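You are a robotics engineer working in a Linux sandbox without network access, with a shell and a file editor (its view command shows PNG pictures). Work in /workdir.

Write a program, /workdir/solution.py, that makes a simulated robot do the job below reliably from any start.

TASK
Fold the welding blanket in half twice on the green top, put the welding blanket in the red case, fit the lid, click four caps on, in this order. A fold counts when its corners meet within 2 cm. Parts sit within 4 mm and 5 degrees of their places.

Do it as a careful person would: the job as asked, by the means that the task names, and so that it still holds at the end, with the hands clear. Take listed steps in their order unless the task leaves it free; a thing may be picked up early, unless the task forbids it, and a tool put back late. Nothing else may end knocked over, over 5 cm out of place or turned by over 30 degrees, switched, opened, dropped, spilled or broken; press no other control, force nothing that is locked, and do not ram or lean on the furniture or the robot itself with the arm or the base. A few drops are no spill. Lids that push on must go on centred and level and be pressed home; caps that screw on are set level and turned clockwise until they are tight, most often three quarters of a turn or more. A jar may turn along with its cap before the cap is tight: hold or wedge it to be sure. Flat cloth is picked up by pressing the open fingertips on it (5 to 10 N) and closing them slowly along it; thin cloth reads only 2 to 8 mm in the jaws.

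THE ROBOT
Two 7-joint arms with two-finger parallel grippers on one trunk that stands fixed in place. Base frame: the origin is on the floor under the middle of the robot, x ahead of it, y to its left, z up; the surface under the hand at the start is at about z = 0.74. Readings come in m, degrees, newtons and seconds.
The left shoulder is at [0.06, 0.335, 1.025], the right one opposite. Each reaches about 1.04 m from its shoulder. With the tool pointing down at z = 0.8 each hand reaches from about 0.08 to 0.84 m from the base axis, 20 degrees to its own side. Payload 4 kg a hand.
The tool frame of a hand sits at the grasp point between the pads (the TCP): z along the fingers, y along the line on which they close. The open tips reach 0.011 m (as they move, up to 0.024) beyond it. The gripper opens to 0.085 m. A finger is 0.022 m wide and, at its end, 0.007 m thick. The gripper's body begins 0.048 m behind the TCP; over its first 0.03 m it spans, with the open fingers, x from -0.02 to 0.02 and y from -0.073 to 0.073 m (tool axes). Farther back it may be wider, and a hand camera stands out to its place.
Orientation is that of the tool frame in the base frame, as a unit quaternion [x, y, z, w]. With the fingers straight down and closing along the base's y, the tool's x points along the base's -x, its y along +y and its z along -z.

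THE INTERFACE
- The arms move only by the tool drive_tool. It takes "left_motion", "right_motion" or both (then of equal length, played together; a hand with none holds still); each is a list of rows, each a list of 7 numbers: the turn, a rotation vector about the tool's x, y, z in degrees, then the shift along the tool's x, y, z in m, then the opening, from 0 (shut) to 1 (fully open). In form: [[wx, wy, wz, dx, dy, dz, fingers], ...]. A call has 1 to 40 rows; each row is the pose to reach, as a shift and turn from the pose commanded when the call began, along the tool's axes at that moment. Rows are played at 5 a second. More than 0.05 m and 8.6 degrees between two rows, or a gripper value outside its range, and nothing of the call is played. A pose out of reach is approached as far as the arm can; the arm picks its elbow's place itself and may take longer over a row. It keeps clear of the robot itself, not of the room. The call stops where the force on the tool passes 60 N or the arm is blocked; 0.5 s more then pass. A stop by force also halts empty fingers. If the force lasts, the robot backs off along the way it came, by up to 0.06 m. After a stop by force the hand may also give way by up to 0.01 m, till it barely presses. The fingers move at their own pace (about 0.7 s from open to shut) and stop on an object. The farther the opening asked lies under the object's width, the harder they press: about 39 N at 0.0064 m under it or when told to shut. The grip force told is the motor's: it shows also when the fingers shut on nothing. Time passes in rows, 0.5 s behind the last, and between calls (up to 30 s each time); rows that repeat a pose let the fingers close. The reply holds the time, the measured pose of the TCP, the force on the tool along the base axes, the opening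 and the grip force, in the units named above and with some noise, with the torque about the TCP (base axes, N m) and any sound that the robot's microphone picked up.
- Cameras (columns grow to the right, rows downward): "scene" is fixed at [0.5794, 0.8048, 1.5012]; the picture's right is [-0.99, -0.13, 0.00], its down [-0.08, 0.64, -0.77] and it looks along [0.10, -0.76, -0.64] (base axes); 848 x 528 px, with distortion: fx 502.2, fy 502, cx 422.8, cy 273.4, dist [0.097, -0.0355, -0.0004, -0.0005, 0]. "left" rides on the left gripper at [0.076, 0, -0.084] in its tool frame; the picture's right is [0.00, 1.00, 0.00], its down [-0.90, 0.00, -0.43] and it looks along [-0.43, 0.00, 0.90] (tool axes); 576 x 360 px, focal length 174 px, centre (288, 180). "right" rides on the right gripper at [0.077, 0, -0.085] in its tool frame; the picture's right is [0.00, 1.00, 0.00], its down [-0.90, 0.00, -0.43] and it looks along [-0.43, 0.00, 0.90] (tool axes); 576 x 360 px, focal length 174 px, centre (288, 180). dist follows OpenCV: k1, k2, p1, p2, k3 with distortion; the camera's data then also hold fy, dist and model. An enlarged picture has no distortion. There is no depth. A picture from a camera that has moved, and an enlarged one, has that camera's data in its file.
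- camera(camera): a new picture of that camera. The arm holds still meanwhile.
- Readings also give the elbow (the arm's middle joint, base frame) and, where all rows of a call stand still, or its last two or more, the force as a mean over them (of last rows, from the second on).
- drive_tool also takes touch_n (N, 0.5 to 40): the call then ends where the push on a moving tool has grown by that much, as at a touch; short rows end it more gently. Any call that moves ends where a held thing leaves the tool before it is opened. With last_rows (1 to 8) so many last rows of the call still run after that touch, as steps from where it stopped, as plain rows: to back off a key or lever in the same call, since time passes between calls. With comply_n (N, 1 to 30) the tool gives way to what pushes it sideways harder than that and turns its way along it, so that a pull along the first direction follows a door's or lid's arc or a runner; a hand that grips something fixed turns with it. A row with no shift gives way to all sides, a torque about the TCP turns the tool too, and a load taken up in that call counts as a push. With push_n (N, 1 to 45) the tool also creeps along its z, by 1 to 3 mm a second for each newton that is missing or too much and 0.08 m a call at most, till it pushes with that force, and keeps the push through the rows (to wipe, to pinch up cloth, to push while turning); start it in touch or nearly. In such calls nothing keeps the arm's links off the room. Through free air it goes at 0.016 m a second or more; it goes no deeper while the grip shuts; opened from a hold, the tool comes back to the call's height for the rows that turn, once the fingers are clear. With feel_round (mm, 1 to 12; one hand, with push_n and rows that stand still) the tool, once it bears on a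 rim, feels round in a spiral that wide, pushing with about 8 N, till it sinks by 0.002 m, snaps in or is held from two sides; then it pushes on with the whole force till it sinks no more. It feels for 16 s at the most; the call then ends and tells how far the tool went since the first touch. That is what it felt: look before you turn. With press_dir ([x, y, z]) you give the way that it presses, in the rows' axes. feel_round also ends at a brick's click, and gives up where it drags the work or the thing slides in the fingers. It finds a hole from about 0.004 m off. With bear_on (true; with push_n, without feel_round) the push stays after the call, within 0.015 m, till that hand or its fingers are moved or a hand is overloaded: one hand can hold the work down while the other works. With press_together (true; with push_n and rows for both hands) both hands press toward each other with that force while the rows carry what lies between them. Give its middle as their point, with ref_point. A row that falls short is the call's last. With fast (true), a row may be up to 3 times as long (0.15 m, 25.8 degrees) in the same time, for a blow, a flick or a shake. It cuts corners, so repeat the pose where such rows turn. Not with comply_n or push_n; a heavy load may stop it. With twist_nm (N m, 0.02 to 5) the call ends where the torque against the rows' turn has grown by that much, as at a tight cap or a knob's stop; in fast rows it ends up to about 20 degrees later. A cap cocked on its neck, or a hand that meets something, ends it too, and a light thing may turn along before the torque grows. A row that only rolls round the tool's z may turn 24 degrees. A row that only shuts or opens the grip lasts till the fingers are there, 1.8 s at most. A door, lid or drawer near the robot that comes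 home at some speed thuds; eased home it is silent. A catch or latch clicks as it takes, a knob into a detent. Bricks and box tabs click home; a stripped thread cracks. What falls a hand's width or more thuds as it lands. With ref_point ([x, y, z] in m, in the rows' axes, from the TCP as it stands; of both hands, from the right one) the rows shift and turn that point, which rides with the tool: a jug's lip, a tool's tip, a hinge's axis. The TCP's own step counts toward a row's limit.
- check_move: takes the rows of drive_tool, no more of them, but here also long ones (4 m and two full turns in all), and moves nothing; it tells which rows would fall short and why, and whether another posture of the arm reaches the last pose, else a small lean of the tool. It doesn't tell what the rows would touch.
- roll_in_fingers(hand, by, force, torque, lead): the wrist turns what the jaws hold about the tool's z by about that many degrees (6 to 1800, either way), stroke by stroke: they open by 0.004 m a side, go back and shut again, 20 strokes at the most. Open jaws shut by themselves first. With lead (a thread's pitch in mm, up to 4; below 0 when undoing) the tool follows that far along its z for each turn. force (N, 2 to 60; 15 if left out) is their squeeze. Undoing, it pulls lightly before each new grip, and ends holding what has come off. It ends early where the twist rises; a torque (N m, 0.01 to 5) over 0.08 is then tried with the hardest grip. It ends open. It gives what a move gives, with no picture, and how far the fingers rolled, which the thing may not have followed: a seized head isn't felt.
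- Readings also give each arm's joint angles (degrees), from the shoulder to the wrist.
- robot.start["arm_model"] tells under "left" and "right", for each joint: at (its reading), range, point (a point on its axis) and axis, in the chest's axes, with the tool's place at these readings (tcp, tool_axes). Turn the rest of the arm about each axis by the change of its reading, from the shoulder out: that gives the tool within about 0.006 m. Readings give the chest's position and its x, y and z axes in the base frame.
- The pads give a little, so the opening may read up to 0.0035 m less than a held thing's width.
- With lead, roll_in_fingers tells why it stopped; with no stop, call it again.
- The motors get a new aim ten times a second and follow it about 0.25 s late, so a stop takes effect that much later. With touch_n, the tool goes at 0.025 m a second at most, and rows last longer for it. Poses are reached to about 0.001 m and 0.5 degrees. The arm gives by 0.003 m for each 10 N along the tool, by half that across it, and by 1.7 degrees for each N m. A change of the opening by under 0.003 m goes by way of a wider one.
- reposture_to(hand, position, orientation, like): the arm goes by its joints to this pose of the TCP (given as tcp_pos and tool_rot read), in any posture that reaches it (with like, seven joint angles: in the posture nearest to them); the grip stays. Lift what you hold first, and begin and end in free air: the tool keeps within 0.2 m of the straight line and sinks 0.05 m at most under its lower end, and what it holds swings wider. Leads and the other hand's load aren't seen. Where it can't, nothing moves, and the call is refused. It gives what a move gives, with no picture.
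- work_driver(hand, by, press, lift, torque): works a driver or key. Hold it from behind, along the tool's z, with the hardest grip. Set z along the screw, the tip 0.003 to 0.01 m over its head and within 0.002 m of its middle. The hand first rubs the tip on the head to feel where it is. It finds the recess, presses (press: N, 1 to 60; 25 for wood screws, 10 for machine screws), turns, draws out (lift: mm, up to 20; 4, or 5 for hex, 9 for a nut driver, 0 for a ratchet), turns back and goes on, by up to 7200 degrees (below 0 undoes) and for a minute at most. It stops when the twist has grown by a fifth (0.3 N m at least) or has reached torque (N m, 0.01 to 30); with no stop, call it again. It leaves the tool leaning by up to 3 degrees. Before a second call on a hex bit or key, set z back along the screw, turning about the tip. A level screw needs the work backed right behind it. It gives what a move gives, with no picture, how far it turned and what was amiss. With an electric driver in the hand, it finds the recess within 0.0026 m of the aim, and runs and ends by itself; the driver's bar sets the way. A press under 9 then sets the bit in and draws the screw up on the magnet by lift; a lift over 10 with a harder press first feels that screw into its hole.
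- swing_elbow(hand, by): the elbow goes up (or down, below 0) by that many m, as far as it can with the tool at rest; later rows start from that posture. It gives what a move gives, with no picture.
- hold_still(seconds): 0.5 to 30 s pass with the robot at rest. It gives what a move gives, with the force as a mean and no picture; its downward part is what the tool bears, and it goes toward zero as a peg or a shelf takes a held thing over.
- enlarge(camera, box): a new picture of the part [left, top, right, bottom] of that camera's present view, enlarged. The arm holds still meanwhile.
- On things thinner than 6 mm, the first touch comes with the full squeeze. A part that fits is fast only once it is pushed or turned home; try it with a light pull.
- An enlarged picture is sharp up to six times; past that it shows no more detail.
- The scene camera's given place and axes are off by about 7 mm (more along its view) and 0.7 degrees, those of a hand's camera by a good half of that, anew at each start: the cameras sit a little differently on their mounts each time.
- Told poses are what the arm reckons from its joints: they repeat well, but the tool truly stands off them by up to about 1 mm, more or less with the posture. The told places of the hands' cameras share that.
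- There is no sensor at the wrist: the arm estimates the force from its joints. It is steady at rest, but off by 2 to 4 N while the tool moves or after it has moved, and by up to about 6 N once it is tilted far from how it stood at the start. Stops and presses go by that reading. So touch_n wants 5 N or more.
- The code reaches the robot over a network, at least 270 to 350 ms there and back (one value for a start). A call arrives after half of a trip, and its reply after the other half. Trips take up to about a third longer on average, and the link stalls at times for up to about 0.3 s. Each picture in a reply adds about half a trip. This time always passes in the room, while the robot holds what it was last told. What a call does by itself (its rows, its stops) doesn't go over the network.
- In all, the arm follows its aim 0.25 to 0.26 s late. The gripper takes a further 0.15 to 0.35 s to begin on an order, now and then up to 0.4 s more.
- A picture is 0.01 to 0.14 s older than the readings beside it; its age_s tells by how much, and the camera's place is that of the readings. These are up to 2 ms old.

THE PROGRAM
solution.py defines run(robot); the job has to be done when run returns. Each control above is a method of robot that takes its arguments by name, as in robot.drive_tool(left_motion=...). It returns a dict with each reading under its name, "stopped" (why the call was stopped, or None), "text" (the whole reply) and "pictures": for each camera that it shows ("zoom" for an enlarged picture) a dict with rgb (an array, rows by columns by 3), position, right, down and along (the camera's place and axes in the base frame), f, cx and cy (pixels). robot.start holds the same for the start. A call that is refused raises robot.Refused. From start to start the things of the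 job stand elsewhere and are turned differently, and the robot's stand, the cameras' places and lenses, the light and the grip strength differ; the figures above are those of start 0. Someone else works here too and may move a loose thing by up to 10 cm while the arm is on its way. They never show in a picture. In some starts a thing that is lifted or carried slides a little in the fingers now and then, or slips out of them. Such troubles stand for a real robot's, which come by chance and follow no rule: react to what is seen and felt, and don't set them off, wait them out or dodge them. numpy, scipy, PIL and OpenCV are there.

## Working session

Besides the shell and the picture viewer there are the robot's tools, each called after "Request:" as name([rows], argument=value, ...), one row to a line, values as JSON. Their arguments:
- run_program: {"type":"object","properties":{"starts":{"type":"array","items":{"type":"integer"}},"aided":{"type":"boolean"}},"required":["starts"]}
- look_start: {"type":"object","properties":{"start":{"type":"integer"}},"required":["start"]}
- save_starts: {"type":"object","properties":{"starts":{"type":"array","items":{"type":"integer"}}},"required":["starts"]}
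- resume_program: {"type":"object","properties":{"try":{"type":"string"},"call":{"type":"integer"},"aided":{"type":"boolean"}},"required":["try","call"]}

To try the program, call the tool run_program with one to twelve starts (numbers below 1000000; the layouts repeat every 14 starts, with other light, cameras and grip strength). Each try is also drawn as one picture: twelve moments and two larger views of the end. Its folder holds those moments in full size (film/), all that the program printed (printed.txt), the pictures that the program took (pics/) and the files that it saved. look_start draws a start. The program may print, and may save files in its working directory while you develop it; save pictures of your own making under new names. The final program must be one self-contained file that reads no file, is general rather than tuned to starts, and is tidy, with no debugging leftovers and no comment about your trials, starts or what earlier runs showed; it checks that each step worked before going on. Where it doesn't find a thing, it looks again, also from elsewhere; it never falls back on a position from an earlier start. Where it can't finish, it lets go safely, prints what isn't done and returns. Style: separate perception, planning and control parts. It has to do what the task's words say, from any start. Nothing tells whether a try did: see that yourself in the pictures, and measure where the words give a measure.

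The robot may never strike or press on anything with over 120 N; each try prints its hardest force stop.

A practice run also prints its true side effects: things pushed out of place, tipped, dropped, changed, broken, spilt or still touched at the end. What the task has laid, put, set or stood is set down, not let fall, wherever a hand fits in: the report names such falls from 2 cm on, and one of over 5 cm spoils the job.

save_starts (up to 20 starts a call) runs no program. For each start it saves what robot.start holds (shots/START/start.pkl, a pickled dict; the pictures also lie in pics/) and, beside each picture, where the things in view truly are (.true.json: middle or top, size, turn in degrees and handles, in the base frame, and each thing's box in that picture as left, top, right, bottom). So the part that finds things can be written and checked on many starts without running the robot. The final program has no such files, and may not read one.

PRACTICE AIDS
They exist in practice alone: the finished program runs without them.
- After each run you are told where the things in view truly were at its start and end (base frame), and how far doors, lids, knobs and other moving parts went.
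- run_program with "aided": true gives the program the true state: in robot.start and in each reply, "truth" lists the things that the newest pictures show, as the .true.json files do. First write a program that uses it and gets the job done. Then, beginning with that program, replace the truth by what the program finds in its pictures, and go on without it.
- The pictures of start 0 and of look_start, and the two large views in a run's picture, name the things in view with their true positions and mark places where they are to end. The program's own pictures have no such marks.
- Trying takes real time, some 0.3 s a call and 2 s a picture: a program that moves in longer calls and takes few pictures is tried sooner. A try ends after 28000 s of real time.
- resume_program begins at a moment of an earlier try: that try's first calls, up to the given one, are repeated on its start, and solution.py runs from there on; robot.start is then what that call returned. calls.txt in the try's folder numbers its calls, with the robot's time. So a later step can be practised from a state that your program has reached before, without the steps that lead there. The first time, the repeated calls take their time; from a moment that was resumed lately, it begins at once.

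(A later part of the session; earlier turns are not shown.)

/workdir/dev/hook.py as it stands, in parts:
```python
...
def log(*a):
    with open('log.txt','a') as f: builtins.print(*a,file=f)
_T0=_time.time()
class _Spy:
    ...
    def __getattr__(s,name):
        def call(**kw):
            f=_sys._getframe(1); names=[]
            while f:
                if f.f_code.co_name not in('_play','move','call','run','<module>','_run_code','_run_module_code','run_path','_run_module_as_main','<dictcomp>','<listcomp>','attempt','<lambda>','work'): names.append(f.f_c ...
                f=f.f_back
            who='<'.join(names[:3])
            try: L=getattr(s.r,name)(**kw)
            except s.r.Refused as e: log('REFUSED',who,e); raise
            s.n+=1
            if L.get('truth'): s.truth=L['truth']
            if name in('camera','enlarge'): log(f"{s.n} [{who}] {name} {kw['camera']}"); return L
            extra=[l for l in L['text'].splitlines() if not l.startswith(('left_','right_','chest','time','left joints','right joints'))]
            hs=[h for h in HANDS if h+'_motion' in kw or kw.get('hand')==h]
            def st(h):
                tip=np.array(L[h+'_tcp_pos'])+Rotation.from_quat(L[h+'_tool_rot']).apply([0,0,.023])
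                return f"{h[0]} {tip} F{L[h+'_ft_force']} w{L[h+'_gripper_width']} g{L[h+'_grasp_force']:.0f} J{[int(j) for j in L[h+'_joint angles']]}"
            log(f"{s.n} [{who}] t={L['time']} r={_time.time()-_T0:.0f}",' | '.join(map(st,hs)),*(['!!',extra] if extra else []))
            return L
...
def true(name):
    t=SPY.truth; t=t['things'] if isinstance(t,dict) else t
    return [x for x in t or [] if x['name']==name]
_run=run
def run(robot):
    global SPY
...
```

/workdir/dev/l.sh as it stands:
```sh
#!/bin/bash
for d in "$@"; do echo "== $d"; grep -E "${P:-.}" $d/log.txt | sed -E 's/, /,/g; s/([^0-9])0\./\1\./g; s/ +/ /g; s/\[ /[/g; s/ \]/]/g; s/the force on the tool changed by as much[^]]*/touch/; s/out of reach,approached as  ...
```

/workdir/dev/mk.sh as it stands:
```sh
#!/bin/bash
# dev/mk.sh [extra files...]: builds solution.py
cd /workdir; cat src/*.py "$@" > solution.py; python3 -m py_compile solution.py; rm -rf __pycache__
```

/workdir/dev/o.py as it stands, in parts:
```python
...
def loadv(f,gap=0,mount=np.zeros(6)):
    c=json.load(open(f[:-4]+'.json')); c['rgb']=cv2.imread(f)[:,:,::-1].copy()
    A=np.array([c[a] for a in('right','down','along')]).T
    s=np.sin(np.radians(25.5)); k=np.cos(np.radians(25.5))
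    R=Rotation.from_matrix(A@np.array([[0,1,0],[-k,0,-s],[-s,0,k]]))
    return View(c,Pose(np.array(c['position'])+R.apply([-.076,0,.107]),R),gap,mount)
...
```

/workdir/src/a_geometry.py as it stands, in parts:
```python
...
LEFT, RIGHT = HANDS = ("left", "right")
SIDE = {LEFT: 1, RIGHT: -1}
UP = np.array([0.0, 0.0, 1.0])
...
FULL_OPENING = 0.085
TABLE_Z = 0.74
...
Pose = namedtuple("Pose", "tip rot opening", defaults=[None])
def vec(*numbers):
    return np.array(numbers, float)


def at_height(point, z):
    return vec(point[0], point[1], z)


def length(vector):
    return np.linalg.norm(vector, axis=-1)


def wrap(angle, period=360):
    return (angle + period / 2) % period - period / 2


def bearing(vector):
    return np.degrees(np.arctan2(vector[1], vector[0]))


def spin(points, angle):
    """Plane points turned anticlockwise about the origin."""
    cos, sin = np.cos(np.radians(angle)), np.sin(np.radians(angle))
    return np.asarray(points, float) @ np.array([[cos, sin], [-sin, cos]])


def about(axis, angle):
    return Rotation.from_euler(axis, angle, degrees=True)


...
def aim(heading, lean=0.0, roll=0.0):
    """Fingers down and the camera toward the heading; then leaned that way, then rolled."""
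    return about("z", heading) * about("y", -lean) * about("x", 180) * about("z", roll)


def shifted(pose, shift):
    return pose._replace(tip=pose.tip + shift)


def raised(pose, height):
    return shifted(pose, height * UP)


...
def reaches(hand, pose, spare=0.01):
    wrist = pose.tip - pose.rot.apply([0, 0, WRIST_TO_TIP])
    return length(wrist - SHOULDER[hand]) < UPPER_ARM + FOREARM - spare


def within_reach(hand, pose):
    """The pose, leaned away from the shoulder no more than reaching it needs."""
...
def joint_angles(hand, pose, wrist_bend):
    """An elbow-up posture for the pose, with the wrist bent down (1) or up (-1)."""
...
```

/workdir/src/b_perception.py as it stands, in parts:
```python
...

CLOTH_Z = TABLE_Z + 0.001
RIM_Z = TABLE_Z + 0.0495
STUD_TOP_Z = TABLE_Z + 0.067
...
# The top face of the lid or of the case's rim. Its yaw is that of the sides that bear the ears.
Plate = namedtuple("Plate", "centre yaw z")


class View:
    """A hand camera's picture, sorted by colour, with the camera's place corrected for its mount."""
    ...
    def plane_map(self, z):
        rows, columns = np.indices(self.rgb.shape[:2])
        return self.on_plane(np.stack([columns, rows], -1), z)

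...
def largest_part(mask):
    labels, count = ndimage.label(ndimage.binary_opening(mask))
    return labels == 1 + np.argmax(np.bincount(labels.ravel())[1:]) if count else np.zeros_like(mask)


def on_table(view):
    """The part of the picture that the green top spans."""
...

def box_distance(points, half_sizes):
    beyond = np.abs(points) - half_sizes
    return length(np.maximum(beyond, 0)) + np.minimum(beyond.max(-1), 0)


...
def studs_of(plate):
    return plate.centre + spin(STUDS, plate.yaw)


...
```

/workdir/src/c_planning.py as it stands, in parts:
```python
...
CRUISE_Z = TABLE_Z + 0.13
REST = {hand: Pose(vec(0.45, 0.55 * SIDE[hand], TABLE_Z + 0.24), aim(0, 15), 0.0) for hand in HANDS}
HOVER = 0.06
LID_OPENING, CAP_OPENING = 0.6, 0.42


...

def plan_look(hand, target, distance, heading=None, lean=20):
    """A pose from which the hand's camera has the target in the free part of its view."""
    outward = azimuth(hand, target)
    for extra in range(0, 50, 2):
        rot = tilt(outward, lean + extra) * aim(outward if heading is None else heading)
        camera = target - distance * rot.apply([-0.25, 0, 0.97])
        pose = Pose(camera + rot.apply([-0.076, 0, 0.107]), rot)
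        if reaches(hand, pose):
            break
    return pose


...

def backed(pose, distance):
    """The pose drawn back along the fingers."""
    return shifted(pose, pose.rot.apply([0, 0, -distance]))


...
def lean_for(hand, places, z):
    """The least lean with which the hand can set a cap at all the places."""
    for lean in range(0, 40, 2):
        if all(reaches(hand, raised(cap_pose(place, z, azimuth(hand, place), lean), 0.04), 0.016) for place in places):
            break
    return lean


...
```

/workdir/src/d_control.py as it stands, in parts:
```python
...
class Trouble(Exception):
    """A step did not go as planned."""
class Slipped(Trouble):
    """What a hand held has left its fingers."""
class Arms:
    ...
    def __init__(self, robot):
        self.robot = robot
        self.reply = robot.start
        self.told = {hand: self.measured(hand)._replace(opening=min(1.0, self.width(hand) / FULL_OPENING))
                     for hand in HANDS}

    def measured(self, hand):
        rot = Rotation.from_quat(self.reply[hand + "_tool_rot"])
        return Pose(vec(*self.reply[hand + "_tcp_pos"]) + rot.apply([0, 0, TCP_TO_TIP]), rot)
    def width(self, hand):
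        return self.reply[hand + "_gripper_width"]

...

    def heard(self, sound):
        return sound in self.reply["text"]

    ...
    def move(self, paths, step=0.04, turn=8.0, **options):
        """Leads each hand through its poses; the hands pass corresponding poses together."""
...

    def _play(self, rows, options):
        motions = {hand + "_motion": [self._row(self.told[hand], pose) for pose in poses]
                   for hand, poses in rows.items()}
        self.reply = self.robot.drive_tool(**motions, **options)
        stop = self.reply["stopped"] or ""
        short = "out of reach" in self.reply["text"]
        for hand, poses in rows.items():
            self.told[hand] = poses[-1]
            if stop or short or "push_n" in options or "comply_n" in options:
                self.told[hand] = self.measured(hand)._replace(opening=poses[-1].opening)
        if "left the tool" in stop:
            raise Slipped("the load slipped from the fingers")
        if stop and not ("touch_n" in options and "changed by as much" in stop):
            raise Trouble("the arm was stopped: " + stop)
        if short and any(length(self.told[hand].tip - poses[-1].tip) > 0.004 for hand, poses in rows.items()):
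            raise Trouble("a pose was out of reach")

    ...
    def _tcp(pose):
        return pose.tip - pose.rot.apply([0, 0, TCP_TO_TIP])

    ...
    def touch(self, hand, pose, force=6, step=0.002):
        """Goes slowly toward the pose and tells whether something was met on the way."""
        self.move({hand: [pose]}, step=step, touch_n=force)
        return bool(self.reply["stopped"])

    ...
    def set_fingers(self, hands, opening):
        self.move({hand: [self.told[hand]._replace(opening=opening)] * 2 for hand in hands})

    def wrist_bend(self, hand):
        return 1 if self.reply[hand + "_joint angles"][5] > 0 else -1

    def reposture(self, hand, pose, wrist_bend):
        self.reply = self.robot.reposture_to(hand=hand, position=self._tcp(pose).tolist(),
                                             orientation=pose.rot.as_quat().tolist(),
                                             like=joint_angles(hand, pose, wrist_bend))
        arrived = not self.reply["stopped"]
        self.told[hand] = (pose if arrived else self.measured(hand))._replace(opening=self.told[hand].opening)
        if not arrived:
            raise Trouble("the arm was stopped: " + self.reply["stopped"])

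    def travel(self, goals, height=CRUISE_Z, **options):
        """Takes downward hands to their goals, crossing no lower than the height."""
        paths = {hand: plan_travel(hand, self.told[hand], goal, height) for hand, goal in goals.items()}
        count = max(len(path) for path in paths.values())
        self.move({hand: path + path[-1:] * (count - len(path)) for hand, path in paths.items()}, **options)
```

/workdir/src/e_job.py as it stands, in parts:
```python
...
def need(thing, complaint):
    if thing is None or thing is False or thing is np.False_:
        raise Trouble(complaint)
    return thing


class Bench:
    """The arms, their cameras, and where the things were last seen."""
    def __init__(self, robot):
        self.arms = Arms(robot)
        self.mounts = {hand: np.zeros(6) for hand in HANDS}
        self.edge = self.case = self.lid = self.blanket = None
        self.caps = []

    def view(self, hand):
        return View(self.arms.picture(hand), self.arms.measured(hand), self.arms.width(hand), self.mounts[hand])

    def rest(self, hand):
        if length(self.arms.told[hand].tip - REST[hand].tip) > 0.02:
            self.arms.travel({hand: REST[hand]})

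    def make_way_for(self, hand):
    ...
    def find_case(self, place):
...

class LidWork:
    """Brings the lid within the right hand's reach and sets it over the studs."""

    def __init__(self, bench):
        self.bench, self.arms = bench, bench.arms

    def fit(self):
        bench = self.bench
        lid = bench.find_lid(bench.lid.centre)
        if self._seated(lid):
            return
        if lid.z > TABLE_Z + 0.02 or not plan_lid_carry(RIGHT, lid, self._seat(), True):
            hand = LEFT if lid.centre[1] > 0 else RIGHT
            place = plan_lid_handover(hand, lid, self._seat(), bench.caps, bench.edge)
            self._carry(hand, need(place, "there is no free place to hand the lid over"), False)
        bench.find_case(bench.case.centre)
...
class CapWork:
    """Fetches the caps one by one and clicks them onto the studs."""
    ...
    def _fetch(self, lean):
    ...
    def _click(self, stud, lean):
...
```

View /tmp/m.png

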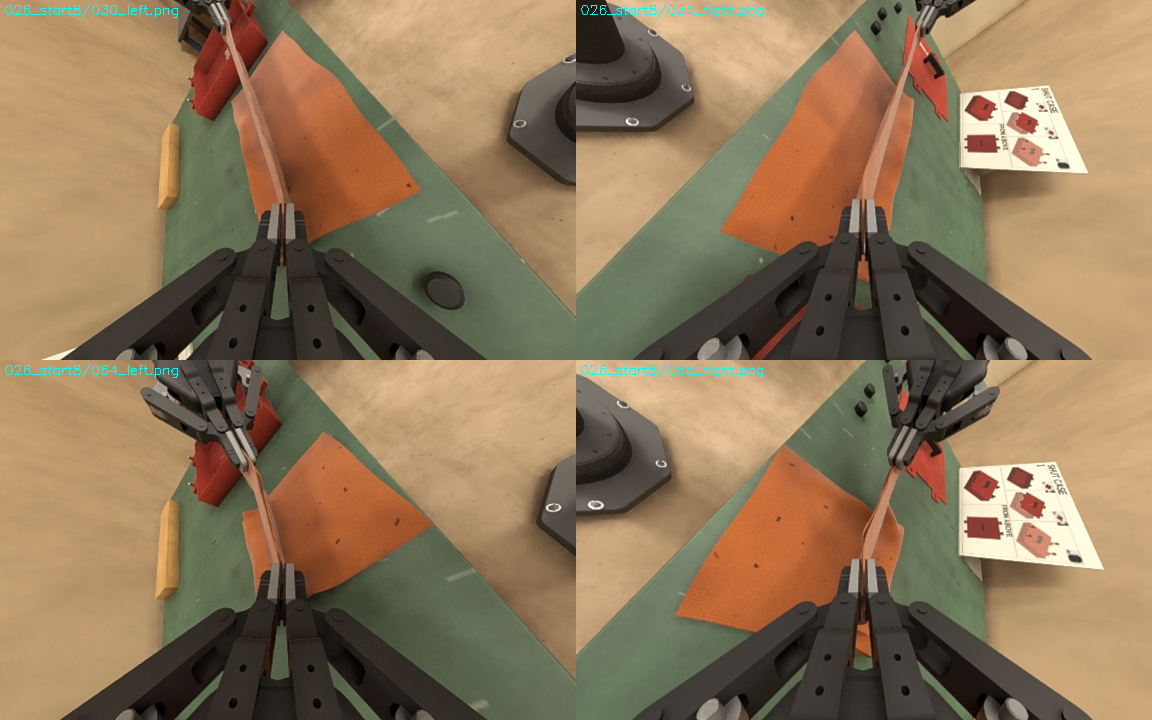

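```bash
cd /workdir && python3 - <<'EOF'
import re
p='src/b_perception.py'; s=open(p).read()
s=s.replace('''Plate = namedtuple("Plate", "centre yaw z")
''','''Plate = namedtuple("Plate", "centre yaw z")
# The blanket as it lies: its depth and width, and the near and the far corner on each hand's side.
Sheet = namedtuple("Sheet", "centre yaw size near far")
''')
s=s.replace('''def box_distance(points''','''def cloth_outline(view, edge):
    """Places on the blanket's outline, also where it stands out over the floor."""
    on_top = view.plane_map(CLOTH_Z)[..., 0] > edge + 0.002
    lying, floor = largest_part(view.orange & on_top & on_table(view)), view.clear & ~on_top
    region = lying
    if lying.any() and floor.any():
        limit = (np.median(view.redness[lying]) + np.percentile(view.redness[floor], 75)) / 2
        region = largest_part(ndimage.binary_opening(lying | (floor & (view.redness > limit)), np.ones((3, 3))))
    region = ndimage.binary_fill_holes(region)
    return view.outline(region, view.green | (floor & ~region), CLOTH_Z)[0]


def corner_of(outline, heading):
    return outline[np.argmax(outline @ spin([1, 0], heading))]


def near_corner(view, hand, edge):
    """The blanket's corner nearest to the robot on the hand's side, or None."""
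    outline = cloth_outline(view, edge)
    return corner_of(outline, 135 * SIDE[hand]) if len(outline) > 50 else None


def find_sheet(views, edge):
    """The blanket, each half of it taken from the view of the hand above; None if it is not seen."""
    middle = np.mean([view.origin[1] for view in views.values()])
    halves = {hand: cloth_outline(view, edge) for hand, view in views.items()}
    outline = np.vstack([half[SIDE[hand] * (half[:, 1] - middle) > -0.03] for hand, half in halves.items()])
    if len(outline) < 150:
        return None
    yaw = wrap(cv2.minAreaRect(outline.astype(np.float32))[2], 90)
    near, far = ({hand: corner_of(outline, yaw + angle * SIDE[hand]) for hand in HANDS} for angle in (135, 45))
    ahead = (far[LEFT] + far[RIGHT] - near[LEFT] - near[RIGHT]) / 2
    across = (near[LEFT] + far[LEFT] - near[RIGHT] - far[RIGHT]) / 2
    return Sheet(np.mean([*near.values(), *far.values()], 0), yaw, vec(length(ahead), length(across)), near, far)


def box_distance(points''')
open(p,'w').write(s)

p='src/c_planning.py'; s=open(p).read()
s=s.replace('''LID_OPENING, CAP_OPENING = 0.6, 0.42
''','''CLOTH_OPENING, LID_OPENING, CAP_OPENING = 0.7, 0.6, 0.42

# The blanket is slid till its near side stands out over the top's edge, and is gripped there.
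OVERHANG, OVERHANG_RANGE = 0.024, (0.012, 0.034)
GRIP_OUT, GRIP_IN = 0.0115, 0.025
FOLD_HEADINGS, STOW_HEADINGS = {LEFT: -45, RIGHT: 45}, {LEFT: -53, RIGHT: 38}

# Ways of the gripped side: how far ahead of a reference, how high, and the hands' downward pitch.
# A fold hangs the blanket in front of the top, draws it back on, and lays the held side on its tail.
HANG_WAY = [(-0.011, 0.2, 40), (-0.026, 0.4, 50), (-0.041, 0.405, 50), (-0.041, 0.405, 50), (-0.041, 0.29, 45)]
DRAW_WAY = [(0.019, 0.28, 45), (0.119, 0.23, 42), (0.249, 0.19, 33), (0.209, 0.185, 40), (0.172, 0.155, 42)]
LOWER_WAY = [(0.08, 0.095, 35), (0.04, 0.055, 30)]
LAY_WAY = [(0.014, 0.03, 24), (0.0, 0.013, 20)]
HOIST_WAY = [(0.019, 0.12, 25), (0.089, 0.22, 25), (0.119, 0.28, 25)]
OVER_CASE_WAY = [(-0.035, 0.28, 25), (0.065, 0.27, 20)]
INTO_CASE_WAY = {LEFT: [(0.07, 0.19, 20), (0.04, 0.15, 25), (-0.015, 0.1, 35), (-0.055, 0.062, 42)],
                 RIGHT: [(0.078, 0.19, 22), (0.048, 0.15, 30), (-0.007, 0.1, 42), (-0.047, 0.062, 52)]}

# Fingertips that slide the blanket: where they bear on it, in its own axes, and their heading and lean.
FLAT_CONTACTS = {LEFT: ((-0.08, 0.13), 0, 10), RIGHT: ((-0.08, -0.13), 0, 10)}
STRIP_CONTACTS = {LEFT: ((-0.12, 0.0), -55, 30), RIGHT: ((0.12, 0.0), 30, 30)}
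PACKET_CONTACTS = {RIGHT: ((-0.02, 0.0), 0, 3)}
''')
s=s.replace('''def backed(pose, distance):''','''def plan_sheet_look(hand, y, edge):
    target = vec(edge + 0.12, y + 0.2 * SIDE[hand], TABLE_Z)
    return plan_look(hand, target, 0.33, -75 * SIDE[hand], 12)._replace(opening=0.0)


def plan_slide(sheet, contacts, quarter_turn, front):
    """Fingertip paths that square the blanket's leading side to the top's edge, its middle at the
    place in front. With a quarter turn, anticlockwise, its left side becomes the leading one."""
    left, right = (sheet.far[LEFT], sheet.near[LEFT]) if quarter_turn else (sheet.near[LEFT], sheet.near[RIGHT])
    turn = wrap(90 - bearing(left - right))
    turn = turn + 180 if quarter_turn and turn < 0 else turn
    shift = front - spin((left + right) / 2 - sheet.centre, turn) - sheet.centre
    paths = {hand: [] for hand in contacts}
    for part in np.linspace(0, 1, 10):
        centre = sheet.centre + part * shift + [0.035 * quarter_turn * np.sin(np.pi * part), 0]
        for hand, (place, heading, lean) in contacts.items():
            tip = at_height(centre + spin(place, (part - 1) * turn), CLOTH_Z)
            paths[hand].append(Pose(tip, aim(heading, lean, (0.5 - part) * turn), 0.0))
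    return paths


def edge_pose(hand, heading, place, height, pitch):
    """The hand at the blanket's side with one finger above the other, pitched no more than it can reach."""
    for angle in range(round(pitch), -20, -1):
        pose = Pose(at_height(place, CLOTH_Z + height), about("y", angle) * aim(heading, 70, 90 * SIDE[hand]))
        if reaches(hand, pose, 0.007):
            break
    return pose


def plan_way(hand, heading, reference, way):
    return [edge_pose(hand, heading, reference + [ahead, 0], height, pitch) for ahead, height, pitch in way]


def jaws_at(pose, opening):
    """The pose at an opening, shifted so that the lower finger stays clear of the top's edge."""
    across = pose.rot.apply([0, 1, 0])
    return Pose(pose.tip + at_height(across, 0) * np.sign(across[2]) * opening * FULL_OPENING / 2, pose.rot, opening)


def backed(pose, distance):''')
s=s.replace('''    turn = wrap(90 - bearing(left - right))
    turn = turn + 180 if quarter_turn and turn < 0 else turn
''','''    turn = wrap(90 - bearing(left - right))
''')
open(p,'w').write(s)

p='src/d_control.py'; s=open(p).read()
s=s.replace('''    def heard(self, sound):''','''    def holds(self, hand):
        return self.told[hand].opening == 0 and self.width(hand) > 0.0007

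    def heard(self, sound):''')
s=s.replace('''    def wrist_bend(self, hand):
        return 1 if self.reply[hand + "_joint angles"][5] > 0 else -1

''','')
s=s.replace('''                     for hand in HANDS}

    def measured''','''                     for hand in HANDS}
        self.wrist_bend = dict.fromkeys(HANDS)

    def measured''')
s=s.replace('''        if not arrived:
            raise Trouble("the arm was stopped: " + self.reply["stopped"])
''','''        self.wrist_bend[hand] = wrist_bend if arrived else None
        if not arrived:
            raise Trouble("the arm was stopped: " + self.reply["stopped"])
''')
s=s.replace('''        """Takes downward hands to their goals, crossing no lower than the height."""
''','''        """Takes hands to their goals, fingers downward, crossing no lower than the height."""
        for hand, goal in goals.items():
            if self.wrist_bend[hand] != 1:
                self.reposture(hand, plan_upright(hand, self.told[hand], goal), 1)
''')
open(p,'w').write(s)

p='src/c_planning.py'; s=open(p).read()
s=s.replace('''def plan_look(hand''','''def plan_upright(hand, start, goal):
    """A place in free air, on the hand's own side, at which it can take the goal's orientation."""
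    y = SIDE[hand] * max(SIDE[hand] * start.tip[1] + 0.03, SIDE[hand] * goal.tip[1])
    return within_reach(hand, Pose(vec(0.58, y, max(goal.tip[2], TABLE_Z + 0.2)), goal.rot))


def plan_look(hand''')
open(p,'w').write(s)

p='src/e_job.py'; s=open(p).read()
s=s.replace('''class LidWork:''','''class ClothWork:
    """Folds the blanket on the top and lays it in the case."""

    def __init__(self, bench, caps):
        self.bench, self.arms, self.caps = bench, bench.arms, caps

    def clear_room(self):
        """Moves caps that stand where the hands have to work."""
        bench, limit = self.bench, self._lane() + 0.245
        for cap in [cap for cap in bench.caps if cap[1] < limit]:
            self.caps.shift(cap, vec(cap[0], limit + 0.06), lambda spot: spot[1] > limit + 0.05)

    def fold_once(self):
        self._fold(self._present(FLAT_CONTACTS, 1), 0.008)
        sheet = self._measure()
        need(self._layers(sheet) == 2, "the first fold is not true")

    def fold_again(self):
        self._fold(self._present(STRIP_CONTACTS, 2), 0.0)
        sheet = self._measure()
        need(self._layers(sheet) == 4, "the second fold is not true")

    def stow(self):
        arms, bench = self.arms, self.bench
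        case = bench.find_case(bench.case.centre)
        grips = self._grip(self._present(PACKET_CONTACTS, 4), STOW_HEADINGS)
        self._lead(STOW_HEADINGS, grips, HOIST_WAY, 0.02)
        middle = (grips[LEFT] + grips[RIGHT]) / 2
        places = {hand: case.centre + grips[hand] - middle + [0, 0.01] for hand in HANDS}
        self._lead(STOW_HEADINGS, places, OVER_CASE_WAY, 0.02)
        bench.view(LEFT); bench.view(RIGHT); logc('hang')
        arms.move({hand: plan_way(hand, STOW_HEADINGS[hand], places[hand], INTO_CASE_WAY[hand]) for hand in HANDS},
                  step=0.012, turn=5)
        arms.set_fingers(HANDS, 0.2)
        clear = {hand: backed(arms.told[hand], 0.05) for hand in HANDS}
        arms.move({hand: [pose, shifted(pose, [-0.04, 0, 0.06])] for hand, pose in clear.items()}, step=0.01)
        arms.move({LEFT: [edge_pose(LEFT, STOW_HEADINGS[LEFT], (bench.edge, self._lane() + 0.3), 0.2, 0)]})
        bench.find_case(case.centre); logc('stowed')

    def _lane(self):
        """The y about which the blanket is folded, beside the case."""
        return self.bench.case.centre[1] + 0.365

    def _measure(self):
        bench = self.bench
        for y in (bench.blanket[1], self._lane() + 0.15, self._lane() - 0.1):
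            self.arms.travel({hand: plan_sheet_look(hand, y, bench.edge) for hand in HANDS})
            sheet = find_sheet({hand: bench.view(hand) for hand in HANDS}, bench.edge)
            log(sheet); logc('measure')
            if sheet:
                bench.blanket = sheet.centre
                if abs(sheet.centre[1] - y) < 0.12:
                    return sheet
        raise Trouble("the blanket was not found")

    def _layers(self, sheet):
        """1, 2 or 4 if the sheet has the outline of the blanket folded so; else None."""
        shapes = {1: (1, 1), 2: (0.5, 1), 4: (0.5, 0.5)}
        return next((layers for layers, shape in shapes.items()
                     if np.abs(np.sort(sheet.size) - np.multiply(shape, BLANKET_SIDE)).max() < 0.025), None)

    def _present(self, contacts, layers):
        """Slides the blanket till the side that is to be gripped stands out over the top's edge."""
        edge = self.bench.edge
        for _ in range(5):
            sheet = self._measure()
            need(self._layers(sheet) == layers, "the blanket does not lie as it should")
            quarter_turn = sheet.size[1] > 1.5 * sheet.size[0]
            if (not quarter_turn and abs(sheet.centre[1] - self._lane()) < 0.025
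                    and all(OVERHANG_RANGE[0] < edge - corner[0] < OVERHANG_RANGE[1] for corner in sheet.near.values())):
                return sheet
            self._slide(plan_slide(sheet, contacts, quarter_turn, vec(edge - OVERHANG, self._lane())))
        raise Trouble("the blanket could not be brought to the edge")

    def _slide(self, paths):
        arms = self.arms
        if LEFT not in paths:
            self.bench.rest(LEFT)
        arms.travel({hand: raised(path[0], 0.024) for hand, path in paths.items()}, height=TABLE_Z + 0.08)
        for hand, path in paths.items():
            need(arms.touch(hand, raised(path[0], -0.015)), "the fingers did not meet the blanket")
        heights = {hand: arms.told[hand].tip[2] - CLOTH_Z - 0.0015 for hand in paths}
        arms.move({hand: [raised(pose, heights[hand]) for pose in path] + [raised(path[-1], 0.04)]
                   for hand, path in paths.items()}, step=0.012, turn=3.4)

    def _grip(self, sheet, headings):
        """Takes the two near corners and lifts them a little. Gives each hand's place on the top's edge."""
        arms, edge = self.arms, self.bench.edge
        places = {hand: vec(edge, sheet.near[hand][1] - SIDE[hand] * GRIP_IN) for hand in HANDS}
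        for hand in HANDS:
            arms.reposture(hand, edge_pose(hand, headings[hand], places[hand] + [0.04, 0.07 * SIDE[hand]], 0.17, 5), -1)
        for hand in HANDS:
            corner = near_corner(self.bench.view(hand), hand, edge); log('corner',corner)
            need(corner is not None and length(corner - sheet.near[hand]) < 0.018, "the blanket has been moved")
        grips = {hand: edge_pose(hand, headings[hand], places[hand] - [GRIP_OUT, 0], -0.004, 0) for hand in HANDS}
        beside = {hand: jaws_at(shifted(grips[hand], [-0.01, 0.06 * SIDE[hand], 0]), CLOTH_OPENING) for hand in HANDS}
        arms.move({hand: [raised(beside[hand], 0.08), beside[hand]] for hand in HANDS})
        arms.move({hand: [jaws_at(grips[hand], CLOTH_OPENING)] for hand in HANDS}, step=0.015)
        arms.move({hand: [jaws_at(grips[hand], opening) for opening in (0.45, 0.3, 0.15, 0, 0, 0)] for hand in HANDS})
        need(all(arms.holds(hand) and arms.width(hand) < 0.012 for hand in HANDS), "the corners are not in the fingers")
        places = {hand: places[hand] + [0, 0.002 * SIDE[hand]] for hand in HANDS}
        self._lead(headings, places, [(-0.008, 0.05, 15)], 0.02)
        return places

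    def _lead(self, headings, references, way, step):
        self.arms.move({hand: plan_way(hand, headings[hand], references[hand], way) for hand in HANDS}, step=step)
        if not all(self.arms.holds(hand) for hand in HANDS):
            raise Slipped("the blanket slipped from the fingers")

    def _fold(self, sheet, allowance):
        arms, edge = self.arms, self.bench.edge
        grips = self._grip(sheet, FOLD_HEADINGS)
        offsets = {hand: grips[hand] - sheet.near[hand] + [allowance - GRIP_OUT, 0] for hand in HANDS}
        self._lead(FOLD_HEADINGS, grips, HANG_WAY, 0.025)
        self._lead(FOLD_HEADINGS, grips, DRAW_WAY, 0.018)
        tail = self._tail()
        for further in (0.015, 0.03):
            if min(corner[0] for corner in tail.values()) < edge:
                self._lead(FOLD_HEADINGS, {hand: grips[hand] + [further, 0] for hand in HANDS}, DRAW_WAY[2:], 0.018)
                tail = self._tail()
        self._lead(FOLD_HEADINGS, plan_landing(tail, offsets, sheet), LOWER_WAY, 0.02)
        self._lead(FOLD_HEADINGS, plan_landing(self._tail(), offsets, sheet), LAY_WAY, 0.02)
        self._tail()
        opened = {hand: raised(arms.told[hand], 0.006)._replace(opening=0.2) for hand in HANDS}
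        arms.move({hand: [pose] * 3 for hand, pose in opened.items()})
        arms.move({hand: [shifted(pose, [-0.028, 0.032 * SIDE[hand], 0]), shifted(pose, [-0.03, 0.06 * SIDE[hand], 0.14])]
                   for hand, pose in opened.items()}, step=0.015)

    def _tail(self):
        """The corners of the layer on which the held one is to be laid."""
        tail = {hand: need(near_corner(self.bench.view(hand), hand, self.bench.edge), "the blanket's tail is not seen")
                for hand in HANDS}
        log('tail',tail); logc('tail')
        return tail


class LidWork:''')
s+='''
def steps_of(bench):
    """The job's steps: what each is called, how it is done and how often it may be tried."""
    caps = CapWork(bench)
    cloth = ClothWork(bench, caps)
    return [("find the things", bench.survey, 3),
            ("make room for folding", cloth.clear_room, 3),
            ("fold the blanket in half", cloth.fold_once, 4),
            ("fold it in half again", cloth.fold_again, 4),
            ("put it in the case", cloth.stow, 4),
            ("fit the lid", LidWork(bench).fit, 6),
            ("click the caps on", caps.fit, 8)]


def attempt(bench, name, step, tries):
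    for _ in range(tries):
        try:
            step()
            return True
        except Trouble as trouble:
            print(f"Trying to {name}: {trouble}.")
            bench.let_go()
    return False


def run(robot):
    bench = Bench(robot)
    steps = steps_of(bench)
    while steps and attempt(bench, *steps[0]):
        steps.pop(0)
    attempt(bench, "take the hands away", lambda: bench.rest(*HANDS), 2)
    print("Not done: " + ", ".join(name for name, _, _ in steps) + "." if steps else "The job is done.")
'''
s=s.replace('''    def rest(self, hand):
        if length(self.arms.told[hand].tip - REST[hand].tip) > 0.02:
            self.arms.travel({hand: REST[hand]})
''','''    def rest(self, *hands):
        for hand in hands:
            if length(self.arms.told[hand].tip - REST[hand].tip) > 0.02:
                self.arms.travel({hand: REST[hand]})

    def let_go(self):
        """Sets down what the hands hold and takes them up into free air."""
        arms = self.arms
        for hand in HANDS:
            try:
                if arms.holds(hand):
                    if arms.told[hand].tip[2] > TABLE_Z + 0.01:
                        arms.touch(hand, arms.told[hand]._replace(tip=at_height(arms.told[hand].tip, TABLE_Z)), step=0.005)
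                    arms.set_fingers([hand], 0.5)
                arms.shift(hand, max(0.0, CRUISE_Z - arms.told[hand].tip[2]) * UP, step=0.02)
            except Trouble:
                continue
''')
s=s.replace('''        self.bench, self.arms = bench, bench.arms

    def fit(self):
        bench = self.bench
        studs = sorted(studs_of(bench.case), key=lambda stud: -stud[0])
        lean = lean_for(RIGHT, studs, bench.lid.z)
        for stud in studs:
            self._fetch(lean)
            self._click(stud, lean)
''','''        self.bench, self.arms = bench, bench.arms

    def fit(self):
        bench = self.bench
        studs = sorted(studs_of(bench.case), key=lambda stud: -stud[0])
        lean = lean_for(RIGHT, studs, bench.lid.z)
        for stud in studs[bench.capped:]:
            self._fetch(lean)
            self._click(stud, lean)
            bench.capped += 1
''')
s=s.replace("        self.caps = []\n\n    def view","        self.caps = []\n        self.capped = 0\n\n    def view")
open(p,'w').write(s)

p='src/c_planning.py'; s=open(p).read()
s=s.replace('''def jaws_at(pose''','''def plan_landing(tail, offsets, sheet):
    """Where the fingertips end so that the held corners come down on the tail's. The hands keep
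    their distance; a strip has its corners on the right, so there that side alone sets the y."""
    ahead = {hand: tail[hand][0] + offsets[hand][0] for hand in HANDS}
    guides = HANDS if sheet.size[1] > 0.75 * BLANKET_SIDE else [RIGHT]
    aside = np.mean([tail[hand][1] - sheet.near[hand][1] for hand in guides])
    return {hand: vec(ahead[hand], sheet.near[hand][1] + offsets[hand][1] + aside) for hand in HANDS}


def jaws_at(pose''')
open(p,'w').write(s)
p='src/b_perception.py'; s=open(p).read()
s=s.replace("CLOTH_Z = TABLE_Z + 0.001\n","BLANKET_SIDE = 0.4\nCLOTH_Z = TABLE_Z + 0.001\n")
open(p,'w').write(s)

p='src/d_control.py'; s=open(p).read()
s=s.replace('''        self.reply = self.robot.drive_tool(**motions, **options)
''','''        self._call(self.robot.drive_tool, **motions, **options)
''')
s=s.replace('''        self.reply = self.robot.reposture_to(hand=hand, position=self._tcp(pose).tolist(),
                                             orientation=pose.rot.as_quat().tolist(),
                                             like=joint_angles(hand, pose, wrist_bend))
''','''        self._call(self.robot.reposture_to, hand=hand, position=self._tcp(pose).tolist(),
                   orientation=pose.rot.as_quat().tolist(), like=joint_angles(hand, pose, wrist_bend))
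''')
s=s.replace('''    def _play(self, rows, options):''','''    def _call(self, control, **arguments):
        try:
            self.reply = control(**arguments)
        except self.robot.Refused as refusal:
            raise Trouble(f"a move was refused ({refusal})") from refusal

    def _play(self, rows, options):''')
open(p,'w').write(s)

p='dev/hook.py'; s=open(p).read()
s=s.replace("'_play','move',","'_play','_call','move',")
s=s.replace("_run=run\n",'''def logc(tag):
    t=true('welding blanket')
    if not t: return
    t=t[0]; C=np.array(t['own_corners'])
    log('CLOTH',tag,t['own_corners'],'top',t['top_z'],'open',t['lies_open'],[int(1000*np.linalg.norm(C[i]-C[j])) for i,j in((0,3),(1,2),(0,1),(2,3),(0,2),(1,3))])
def print(*a): log('PRINT',*a); builtins.print(*a)
_steps=steps_of
def steps_of(bench):
    def wrapped(k,name,step):
        def go():
            log('STEP',k,name,'after call',SPY.n)
            _pickle.dump({a:(('P',*v) if isinstance(v,Plate) else v) for a,v in bench.__dict__.items() if a!='arms'}|{'_bend':bench.arms.wrist_bend,'_k':k},open(f'state{SPY.n}.pkl','wb'))
            step()
        return go
    out=[(name,wrapped(k,name,step),min(n,globals().get('MAXTRY',9))) for k,(name,step,n) in enumerate(_steps(bench))]
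    if 'STATE' in globals():
        import base64
        st=_pickle.loads(base64.b64decode(STATE)); k=st.pop('_k'); bench.arms.wrist_bend=st.pop('_bend')
        bench.__dict__.update({a:(Plate(*v[1:]) if isinstance(v,tuple) and v and isinstance(v[0],str) else v) for a,v in st.items()})
        out=[o for i,o in enumerate(out) if i>=k and i in globals().get('ONLY',range(99))]
    elif 'ONLY' in globals(): out=[out[i] for i in ONLY]
    return out
_run=run
''')
s=s.replace("builtins.print(*a,file=f)","builtins.print(*[__import__('re').sub(r'(\\.\\d{4})\\d+',r'\\1',str(x).replace('np.float64','').replace('array','')) for x in a],file=f)")
open(p,'w').write(s)
open('dev/res.sh','w').write('''#!/bin/bash
# dev/res.sh runs/X/stateN.pkl 'extra python'
cd /workdir; (echo "STATE='$(base64 -w0 $1)'"; echo "$2") > /tmp/st.py; dev/mk.sh dev/hook.py /tmp/st.py
''')
EOF
chmod +x dev/res.sh; echo "MAXTRY=3" > /tmp/x.py; dev/mk.sh dev/hook.py /tmp/x.py; python3 - <<'EOF'
exec(open('/workdir/dev/o.py').read())
for n,h in(('030_left','left'),('031_right','right'),('064_left','left'),('065_right','right')):
    t=time.time(); print(near_corner(loadv(f'/workdir/runs/026_start8/pics/{n}.png'),h,.511),time.time()-t)
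sh=Sheet(vec(.63,0),0,vec(.2,.4),{LEFT:vec(.53,.2),RIGHT:vec(.53,-.2)},{LEFT:vec(.73,.2),RIGHT:vec(.73,-.2)})
P=plan_slide(sh,STRIP_CONTACTS,True,vec(.487,0))
for h in P: print(h,P[h][0].tip,P[h][-1].tip)
for h in HANDS:
  for y in(-.12,.08):
    p=plan_sheet_look(h,y,.511); print(h,p.tip,p.tip+p.rot.apply([.076,0,-.107]),np.round(joint_angles(h,p,1)))
    for w in (.175,.075):
      print([np.round(joint_angles(h,p,-1))[4:].astype(int).tolist() for p in plan_way(h,FOLD_HEADINGS[h],vec(.511,y+SIDE[h]*w),[(.04,.17,5),(0,0,0)]+HANG_WAY[::2]+DRAW_WAY[1::2]+LAY_WAY)])
EOF
```

```text
[0.5368 0.0672] 0.11414146423339844
[ 0.5496 -0.3325] 0.06587839126586914
[ 0.5169 -0.0532] 0.11750483512878418
[ 0.5351 -0.2476] 0.0696108341217041
left [0.63  0.12  0.741] [ 0.567 -0.     0.741]
right [ 0.63  -0.12   0.741] [ 0.807 -0.     0.741]
left [0.5921 0.0918 0.9493] [0.5905 0.0279 1.0639] [ 10.  33. -25.  79.  17.  59.  38.]
[[28, -54, 98], [31, -92, 120], [112, -24, -14], [151, -59, -74], [140, -37, -52], [139, -38, -43], [140, -40, -42], [35, -48, 87], [31, -59, 97]]
[[10, -53, 100], [12, -90, 109], [106, -15, -20], [157, -52, -88], [146, -28, -68], [143, -32, -55], [144, -35, -52], [20, -46, 86], [16, -57, 92]]
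left [0.5885 0.278  0.9489] [0.5855 0.2068 1.0591] [-13.  27. -30.  90.  18.  55.  54.]
[[77, -50, 80], [69, -64, 121], [132, -46, -9], [147, -81, -50], [143, -61, -30], [142, -56, -30], [142, -56, -30], [80, -40, 72], [73, -44, 87]]
[[51, -52, 92], [50, -80, 127], [122, -35, -11], [147, -70, -61], [139, -49, -40], [139, -46, -35], [140, -47, -35], [55, -44, 84], [49, -52, 98]]
right [ 0.5884 -0.3149  0.9488] [ 0.5853 -0.2421  1.058 ] [-18.  27. -30.  91.  18.  55.  58.]
[[86, -50, 74], [78, -59, 115], [136, -51, -9], [148, -85, -46], [144, -65, -27], [143, -60, -28], [143, -60, -29], [92, -40, 64], [84, -42, 80]]
[[61, -50, 88], [57, -73, 127], [126, -39, -11], [147, -74, -56], [140, -54, -36], [140, -50, -33], [141, -51, -32], [64, -42, 81], [58, -49, 95]]
right [ 0.5911 -0.1294  0.9492] [ 0.5891 -0.0641  1.0631] [  5.  32. -26.  82.  17.  58.  41.]
[[37, -54, 96], [39, -88, 124], [116, -28, -13], [149, -63, -68], [139, -42, -47], [139, -41, -40], [140, -43, -38], [42, -47, 87], [38, -57, 98]]
[[17, -54, 99], [19, -92, 113], [107, -18, -16], [154, -54, -82], [143, -31, -61], [141, -34, -50], [142, -37, -48], [26, -48, 86], [22, -59, 94]]
```

Request:
run_program(starts=[12,1,9,8], aided=true)

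```text
start 12: the program ran to its end; ended at 108 s after 61 calls; force stops 0; side effects: none; picture: runs/030_start12/film.png
truly, at the start (base frame, m): welding blanket middle [0.767, -0.128, 0.741], its own corners [[0.558, 0.073, 0.741], [0.571, -0.329, 0.741], [0.969, -0.322, 0.741], [0.956, 0.079, 0.741]], 100% lying open; green top top [0.87, -0.1, 0.74], turned -90.0 degrees; blanket case top [0.715, -0.485, 0.744], turned -90.0 degrees; case lid middle [0.774, 0.3, 0.758], turned -90.0 degrees; black cap middle [0.547, 0.131, 0.748], turned -64.0 degrees; black cap middle [0.671, 0.117, 0.748], turned 170.0 degrees; black cap middle [0.567, 0.279, 0.748], turned -137.0 degrees; black cap middle [0.585, 0.427, 0.748], turned 105.0 degrees
truly, at the end (base frame, m): welding blanket middle [0.687, -0.128, 0.74], its own corners [[0.491, 0.079, 0.724], [0.495, -0.322, 0.724], [0.883, -0.327, 0.741], [0.881, 0.074, 0.741]], 100% lying open; green top top [0.87, -0.1, 0.74], turned -90.0 degrees; blanket case top [0.715, -0.485, 0.744], turned -90.0 degrees; case lid middle [0.774, 0.3, 0.758], turned -90.0 degrees; black cap middle [0.547, 0.131, 0.748], turned -64.0 degrees; black cap middle [0.572, 0.203, 0.748], turned 176.0 degrees; black cap middle [0.567, 0.279, 0.748], turned -137.0 degrees; black cap middle [0.585, 0.427, 0.748], turned 105.0 degrees; red case middle [0.715, -0.485, 0.773], turned -90.0 degrees
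Trying to fold the blanket in half: the blanket does not lie as it should.
Trying to fold the blanket in half: the blanket does not lie as it should.
Trying to fold the blanket in half: the blanket does not lie as it should.
Not done: fold the blanket in half, fold it in half again, put it in the case, fit the lid, click the caps on.

start 1: the program ran to its end; ended at 100 s after 52 calls; force stops 0; side effects: none; picture: runs/030_start1/film.png
truly, at the start (base frame, m): welding blanket middle [0.775, 0.091, 0.741], its own corners [[0.578, 0.303, 0.741], [0.569, -0.099, 0.741], [0.966, -0.114, 0.741], [0.975, 0.287, 0.741]], 100% lying open; green top top [0.87, 0.1, 0.74], turned -90.0 degrees; blanket case top [0.715, -0.285, 0.744], turned -90.0 degrees; case lid middle [0.76, 0.515, 0.758], turned 0.0 degrees; black cap middle [0.538, 0.43, 0.748], turned -79.0 degrees; black cap middle [0.583, 0.421, 0.748], turned 61.0 degrees; black cap middle [0.583, 0.555, 0.748], turned -127.0 degrees; black cap middle [0.547, 0.373, 0.748], turned 109.0 degrees
truly, at the end (base frame, m): welding blanket middle [0.69, 0.073, 0.74], its own corners [[0.491, 0.278, 0.728], [0.496, -0.121, 0.728], [0.887, -0.124, 0.741], [0.882, 0.276, 0.741]], 100% lying open; green top top [0.87, 0.1, 0.74], turned -90.0 degrees; blanket case top [0.715, -0.285, 0.744], turned -90.0 degrees; case lid middle [0.76, 0.515, 0.758], turned 0.0 degrees; black cap middle [0.538, 0.43, 0.748], turned -79.0 degrees; black cap middle [0.583, 0.421, 0.748], turned 61.0 degrees; black cap middle [0.583, 0.555, 0.748], turned -127.0 degrees; black cap middle [0.547, 0.373, 0.748], turned 109.0 degrees
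Trying to fold the blanket in half: the blanket does not lie as it should.
Trying to fold the blanket in half: the blanket does not lie as it should.
Trying to fold the blanket in half: the blanket does not lie as it should.
Not done: fold the blanket in half, fold it in half again, put it in the case, fit the lid, click the caps on.

start 9: the program ran to its end; ended at 120 s after 61 calls; force stops 0; side effects: none; picture: runs/030_start9/film.png
truly, at the start (base frame, m): welding blanket middle [0.76, 0.05, 0.741], its own corners [[0.55, 0.25, 0.741], [0.563, -0.151, 0.741], [0.961, -0.144, 0.741], [0.948, 0.257, 0.741]], 100% lying open; green top top [0.87, 0.05, 0.74], turned -90.0 degrees; blanket case top [0.715, -0.335, 0.744], turned -90.0 degrees; case lid middle [0.777, 0.445, 0.758], turned -91.0 degrees; black cap middle [0.696, 0.638, 0.748], turned -48.0 degrees; black cap middle [0.588, 0.351, 0.748], turned 152.0 degrees; black cap middle [0.525, 0.15, 0.748], turned 139.0 degrees; black cap middle [0.567, 0.479, 0.748], turned 111.0 degrees; red case middle [0.715, -0.335, 0.773], turned -90.0 degrees
truly, at the end (base frame, m): welding blanket middle [0.689, 0.024, 0.74], its own corners [[0.491, 0.23, 0.726], [0.495, -0.171, 0.726], [0.884, -0.173, 0.741], [0.882, 0.227, 0.741]], 100% lying open; green top top [0.87, 0.05, 0.74], turned -90.0 degrees; blanket case top [0.715, -0.335, 0.744], turned -90.0 degrees; case lid middle [0.777, 0.445, 0.758], turned -91.0 degrees; black cap middle [0.696, 0.638, 0.748], turned -48.0 degrees; black cap middle [0.588, 0.351, 0.748], turned 152.0 degrees; black cap middle [0.551, 0.415, 0.748], turned 170.0 degrees; black cap middle [0.567, 0.479, 0.748], turned 111.0 degrees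; red case middle [0.715, -0.335, 0.773], turned -90.0 degrees
Trying to fold the blanket in half: the blanket does not lie as it should.
Trying to fold the blanket in half: the blanket does not lie as it should.
Trying to fold the blanket in half: the blanket does not lie as it should.
Not done: fold the blanket in half, fold it in half again, put it in the case, fit the lid, click the caps on.

start 8: the program ran to its end; ended at 87 s after 52 calls; force stops 0; side effects: none; picture: runs/030_start8/film.png
truly, at the start (base frame, m): welding blanket middle [0.738, -0.114, 0.741], its own corners [[0.53, 0.087, 0.741], [0.542, -0.314, 0.741], [0.939, -0.309, 0.741], [0.927, 0.093, 0.741]], 100% lying open; green top top [0.87, -0.1, 0.74], turned -90.0 degrees; blanket case top [0.715, -0.485, 0.744], turned -90.0 degrees; case lid middle [0.765, 0.308, 0.758], turned -170.0 degrees; black cap middle [0.56, 0.137, 0.748], turned -68.0 degrees; black cap middle [0.554, 0.212, 0.748], turned 72.0 degrees; black cap middle [0.578, 0.337, 0.748], turned -155.0 degrees; black cap middle [0.541, 0.418, 0.748], turned -119.0 degrees; red case middle [0.715, -0.485, 0.773], turned -90.0 degrees
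truly, at the end (base frame, m): welding blanket middle [0.689, -0.123, 0.74], its own corners [[0.491, 0.079, 0.721], [0.495, -0.321, 0.729], [0.888, -0.319, 0.741], [0.878, 0.082, 0.741]], 100% lying open; green top top [0.87, -0.1, 0.74], turned -90.0 degrees; blanket case top [0.715, -0.485, 0.744], turned -90.0 degrees; case lid middle [0.765, 0.308, 0.758], turned -170.0 degrees; black cap middle [0.56, 0.137, 0.748], turned -68.0 degrees; black cap middle [0.554, 0.212, 0.748], turned 72.0 degrees; black cap middle [0.578, 0.337, 0.748], turned -155.0 degrees; black cap middle [0.541, 0.418, 0.748], turned -119.0 degrees; red case middle [0.715, -0.485, 0.773], turned -90.0 degrees
Trying to fold the blanket in half: the blanket does not lie as it should.
Trying to fold the blanket in half: the blanket does not lie as it should.
Trying to fold the blanket in half: the blanket does not lie as it should.
Not done: fold the blanket in half, fold it in half again, put it in the case, fit the lid, click the caps on.
```

```bash
cd /workdir; P='STEP|PRINT|REFUSED|out of reach' dev/l.sh runs/030*
```

```text
== runs/030_start1
STEP 0 find the things after call 0
STEP 1 make room for folding after call 28
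STEP 2 fold the blanket in half after call 28
PRINT Trying to fold the blanket in half: the blanket does not lie as it should.
STEP 2 fold the blanket in half after call 40
PRINT Trying to fold the blanket in half: the blanket does not lie as it should.
STEP 2 fold the blanket in half after call 45
PRINT Trying to fold the blanket in half: the blanket does not lie as it should.
PRINT Not done: fold the blanket in half,fold it in half again,put it in the case,fit the lid,click the caps on.
== runs/030_start12
STEP 0 find the things after call 0
STEP 1 make room for folding after call 28
STEP 2 fold the blanket in half after call 37
PRINT Trying to fold the blanket in half: the blanket does not lie as it should.
STEP 2 fold the blanket in half after call 49
PRINT Trying to fold the blanket in half: the blanket does not lie as it should.
STEP 2 fold the blanket in half after call 54
PRINT Trying to fold the blanket in half: the blanket does not lie as it should.
PRINT Not done: fold the blanket in half,fold it in half again,put it in the case,fit the lid,click the caps on.
== runs/030_start8
STEP 0 find the things after call 0
STEP 1 make room for folding after call 28
STEP 2 fold the blanket in half after call 28
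PRINT Trying to fold the blanket in half: the blanket does not lie as it should.
STEP 2 fold the blanket in half after call 40
PRINT Trying to fold the blanket in half: the blanket does not lie as it should.
STEP 2 fold the blanket in half after call 45
PRINT Trying to fold the blanket in half: the blanket does not lie as it should.
PRINT Not done: fold the blanket in half,fold it in half again,put it in the case,fit the lid,click the caps on.
== runs/030_start9
STEP 0 find the things after call 0
STEP 1 make room for folding after call 28
STEP 2 fold the blanket in half after call 37
PRINT Trying to fold the blanket in half: the blanket does not lie as it should.
STEP 2 fold the blanket in half after call 49
PRINT Trying to fold the blanket in half: the blanket does not lie as it should.
STEP 2 fold the blanket in half after call 54
PRINT Trying to fold the blanket in half: the blanket does not lie as it should.
PRINT Not done: fold the blanket in half,fold it in half again,put it in the case,fit the lid,click the caps on.
```

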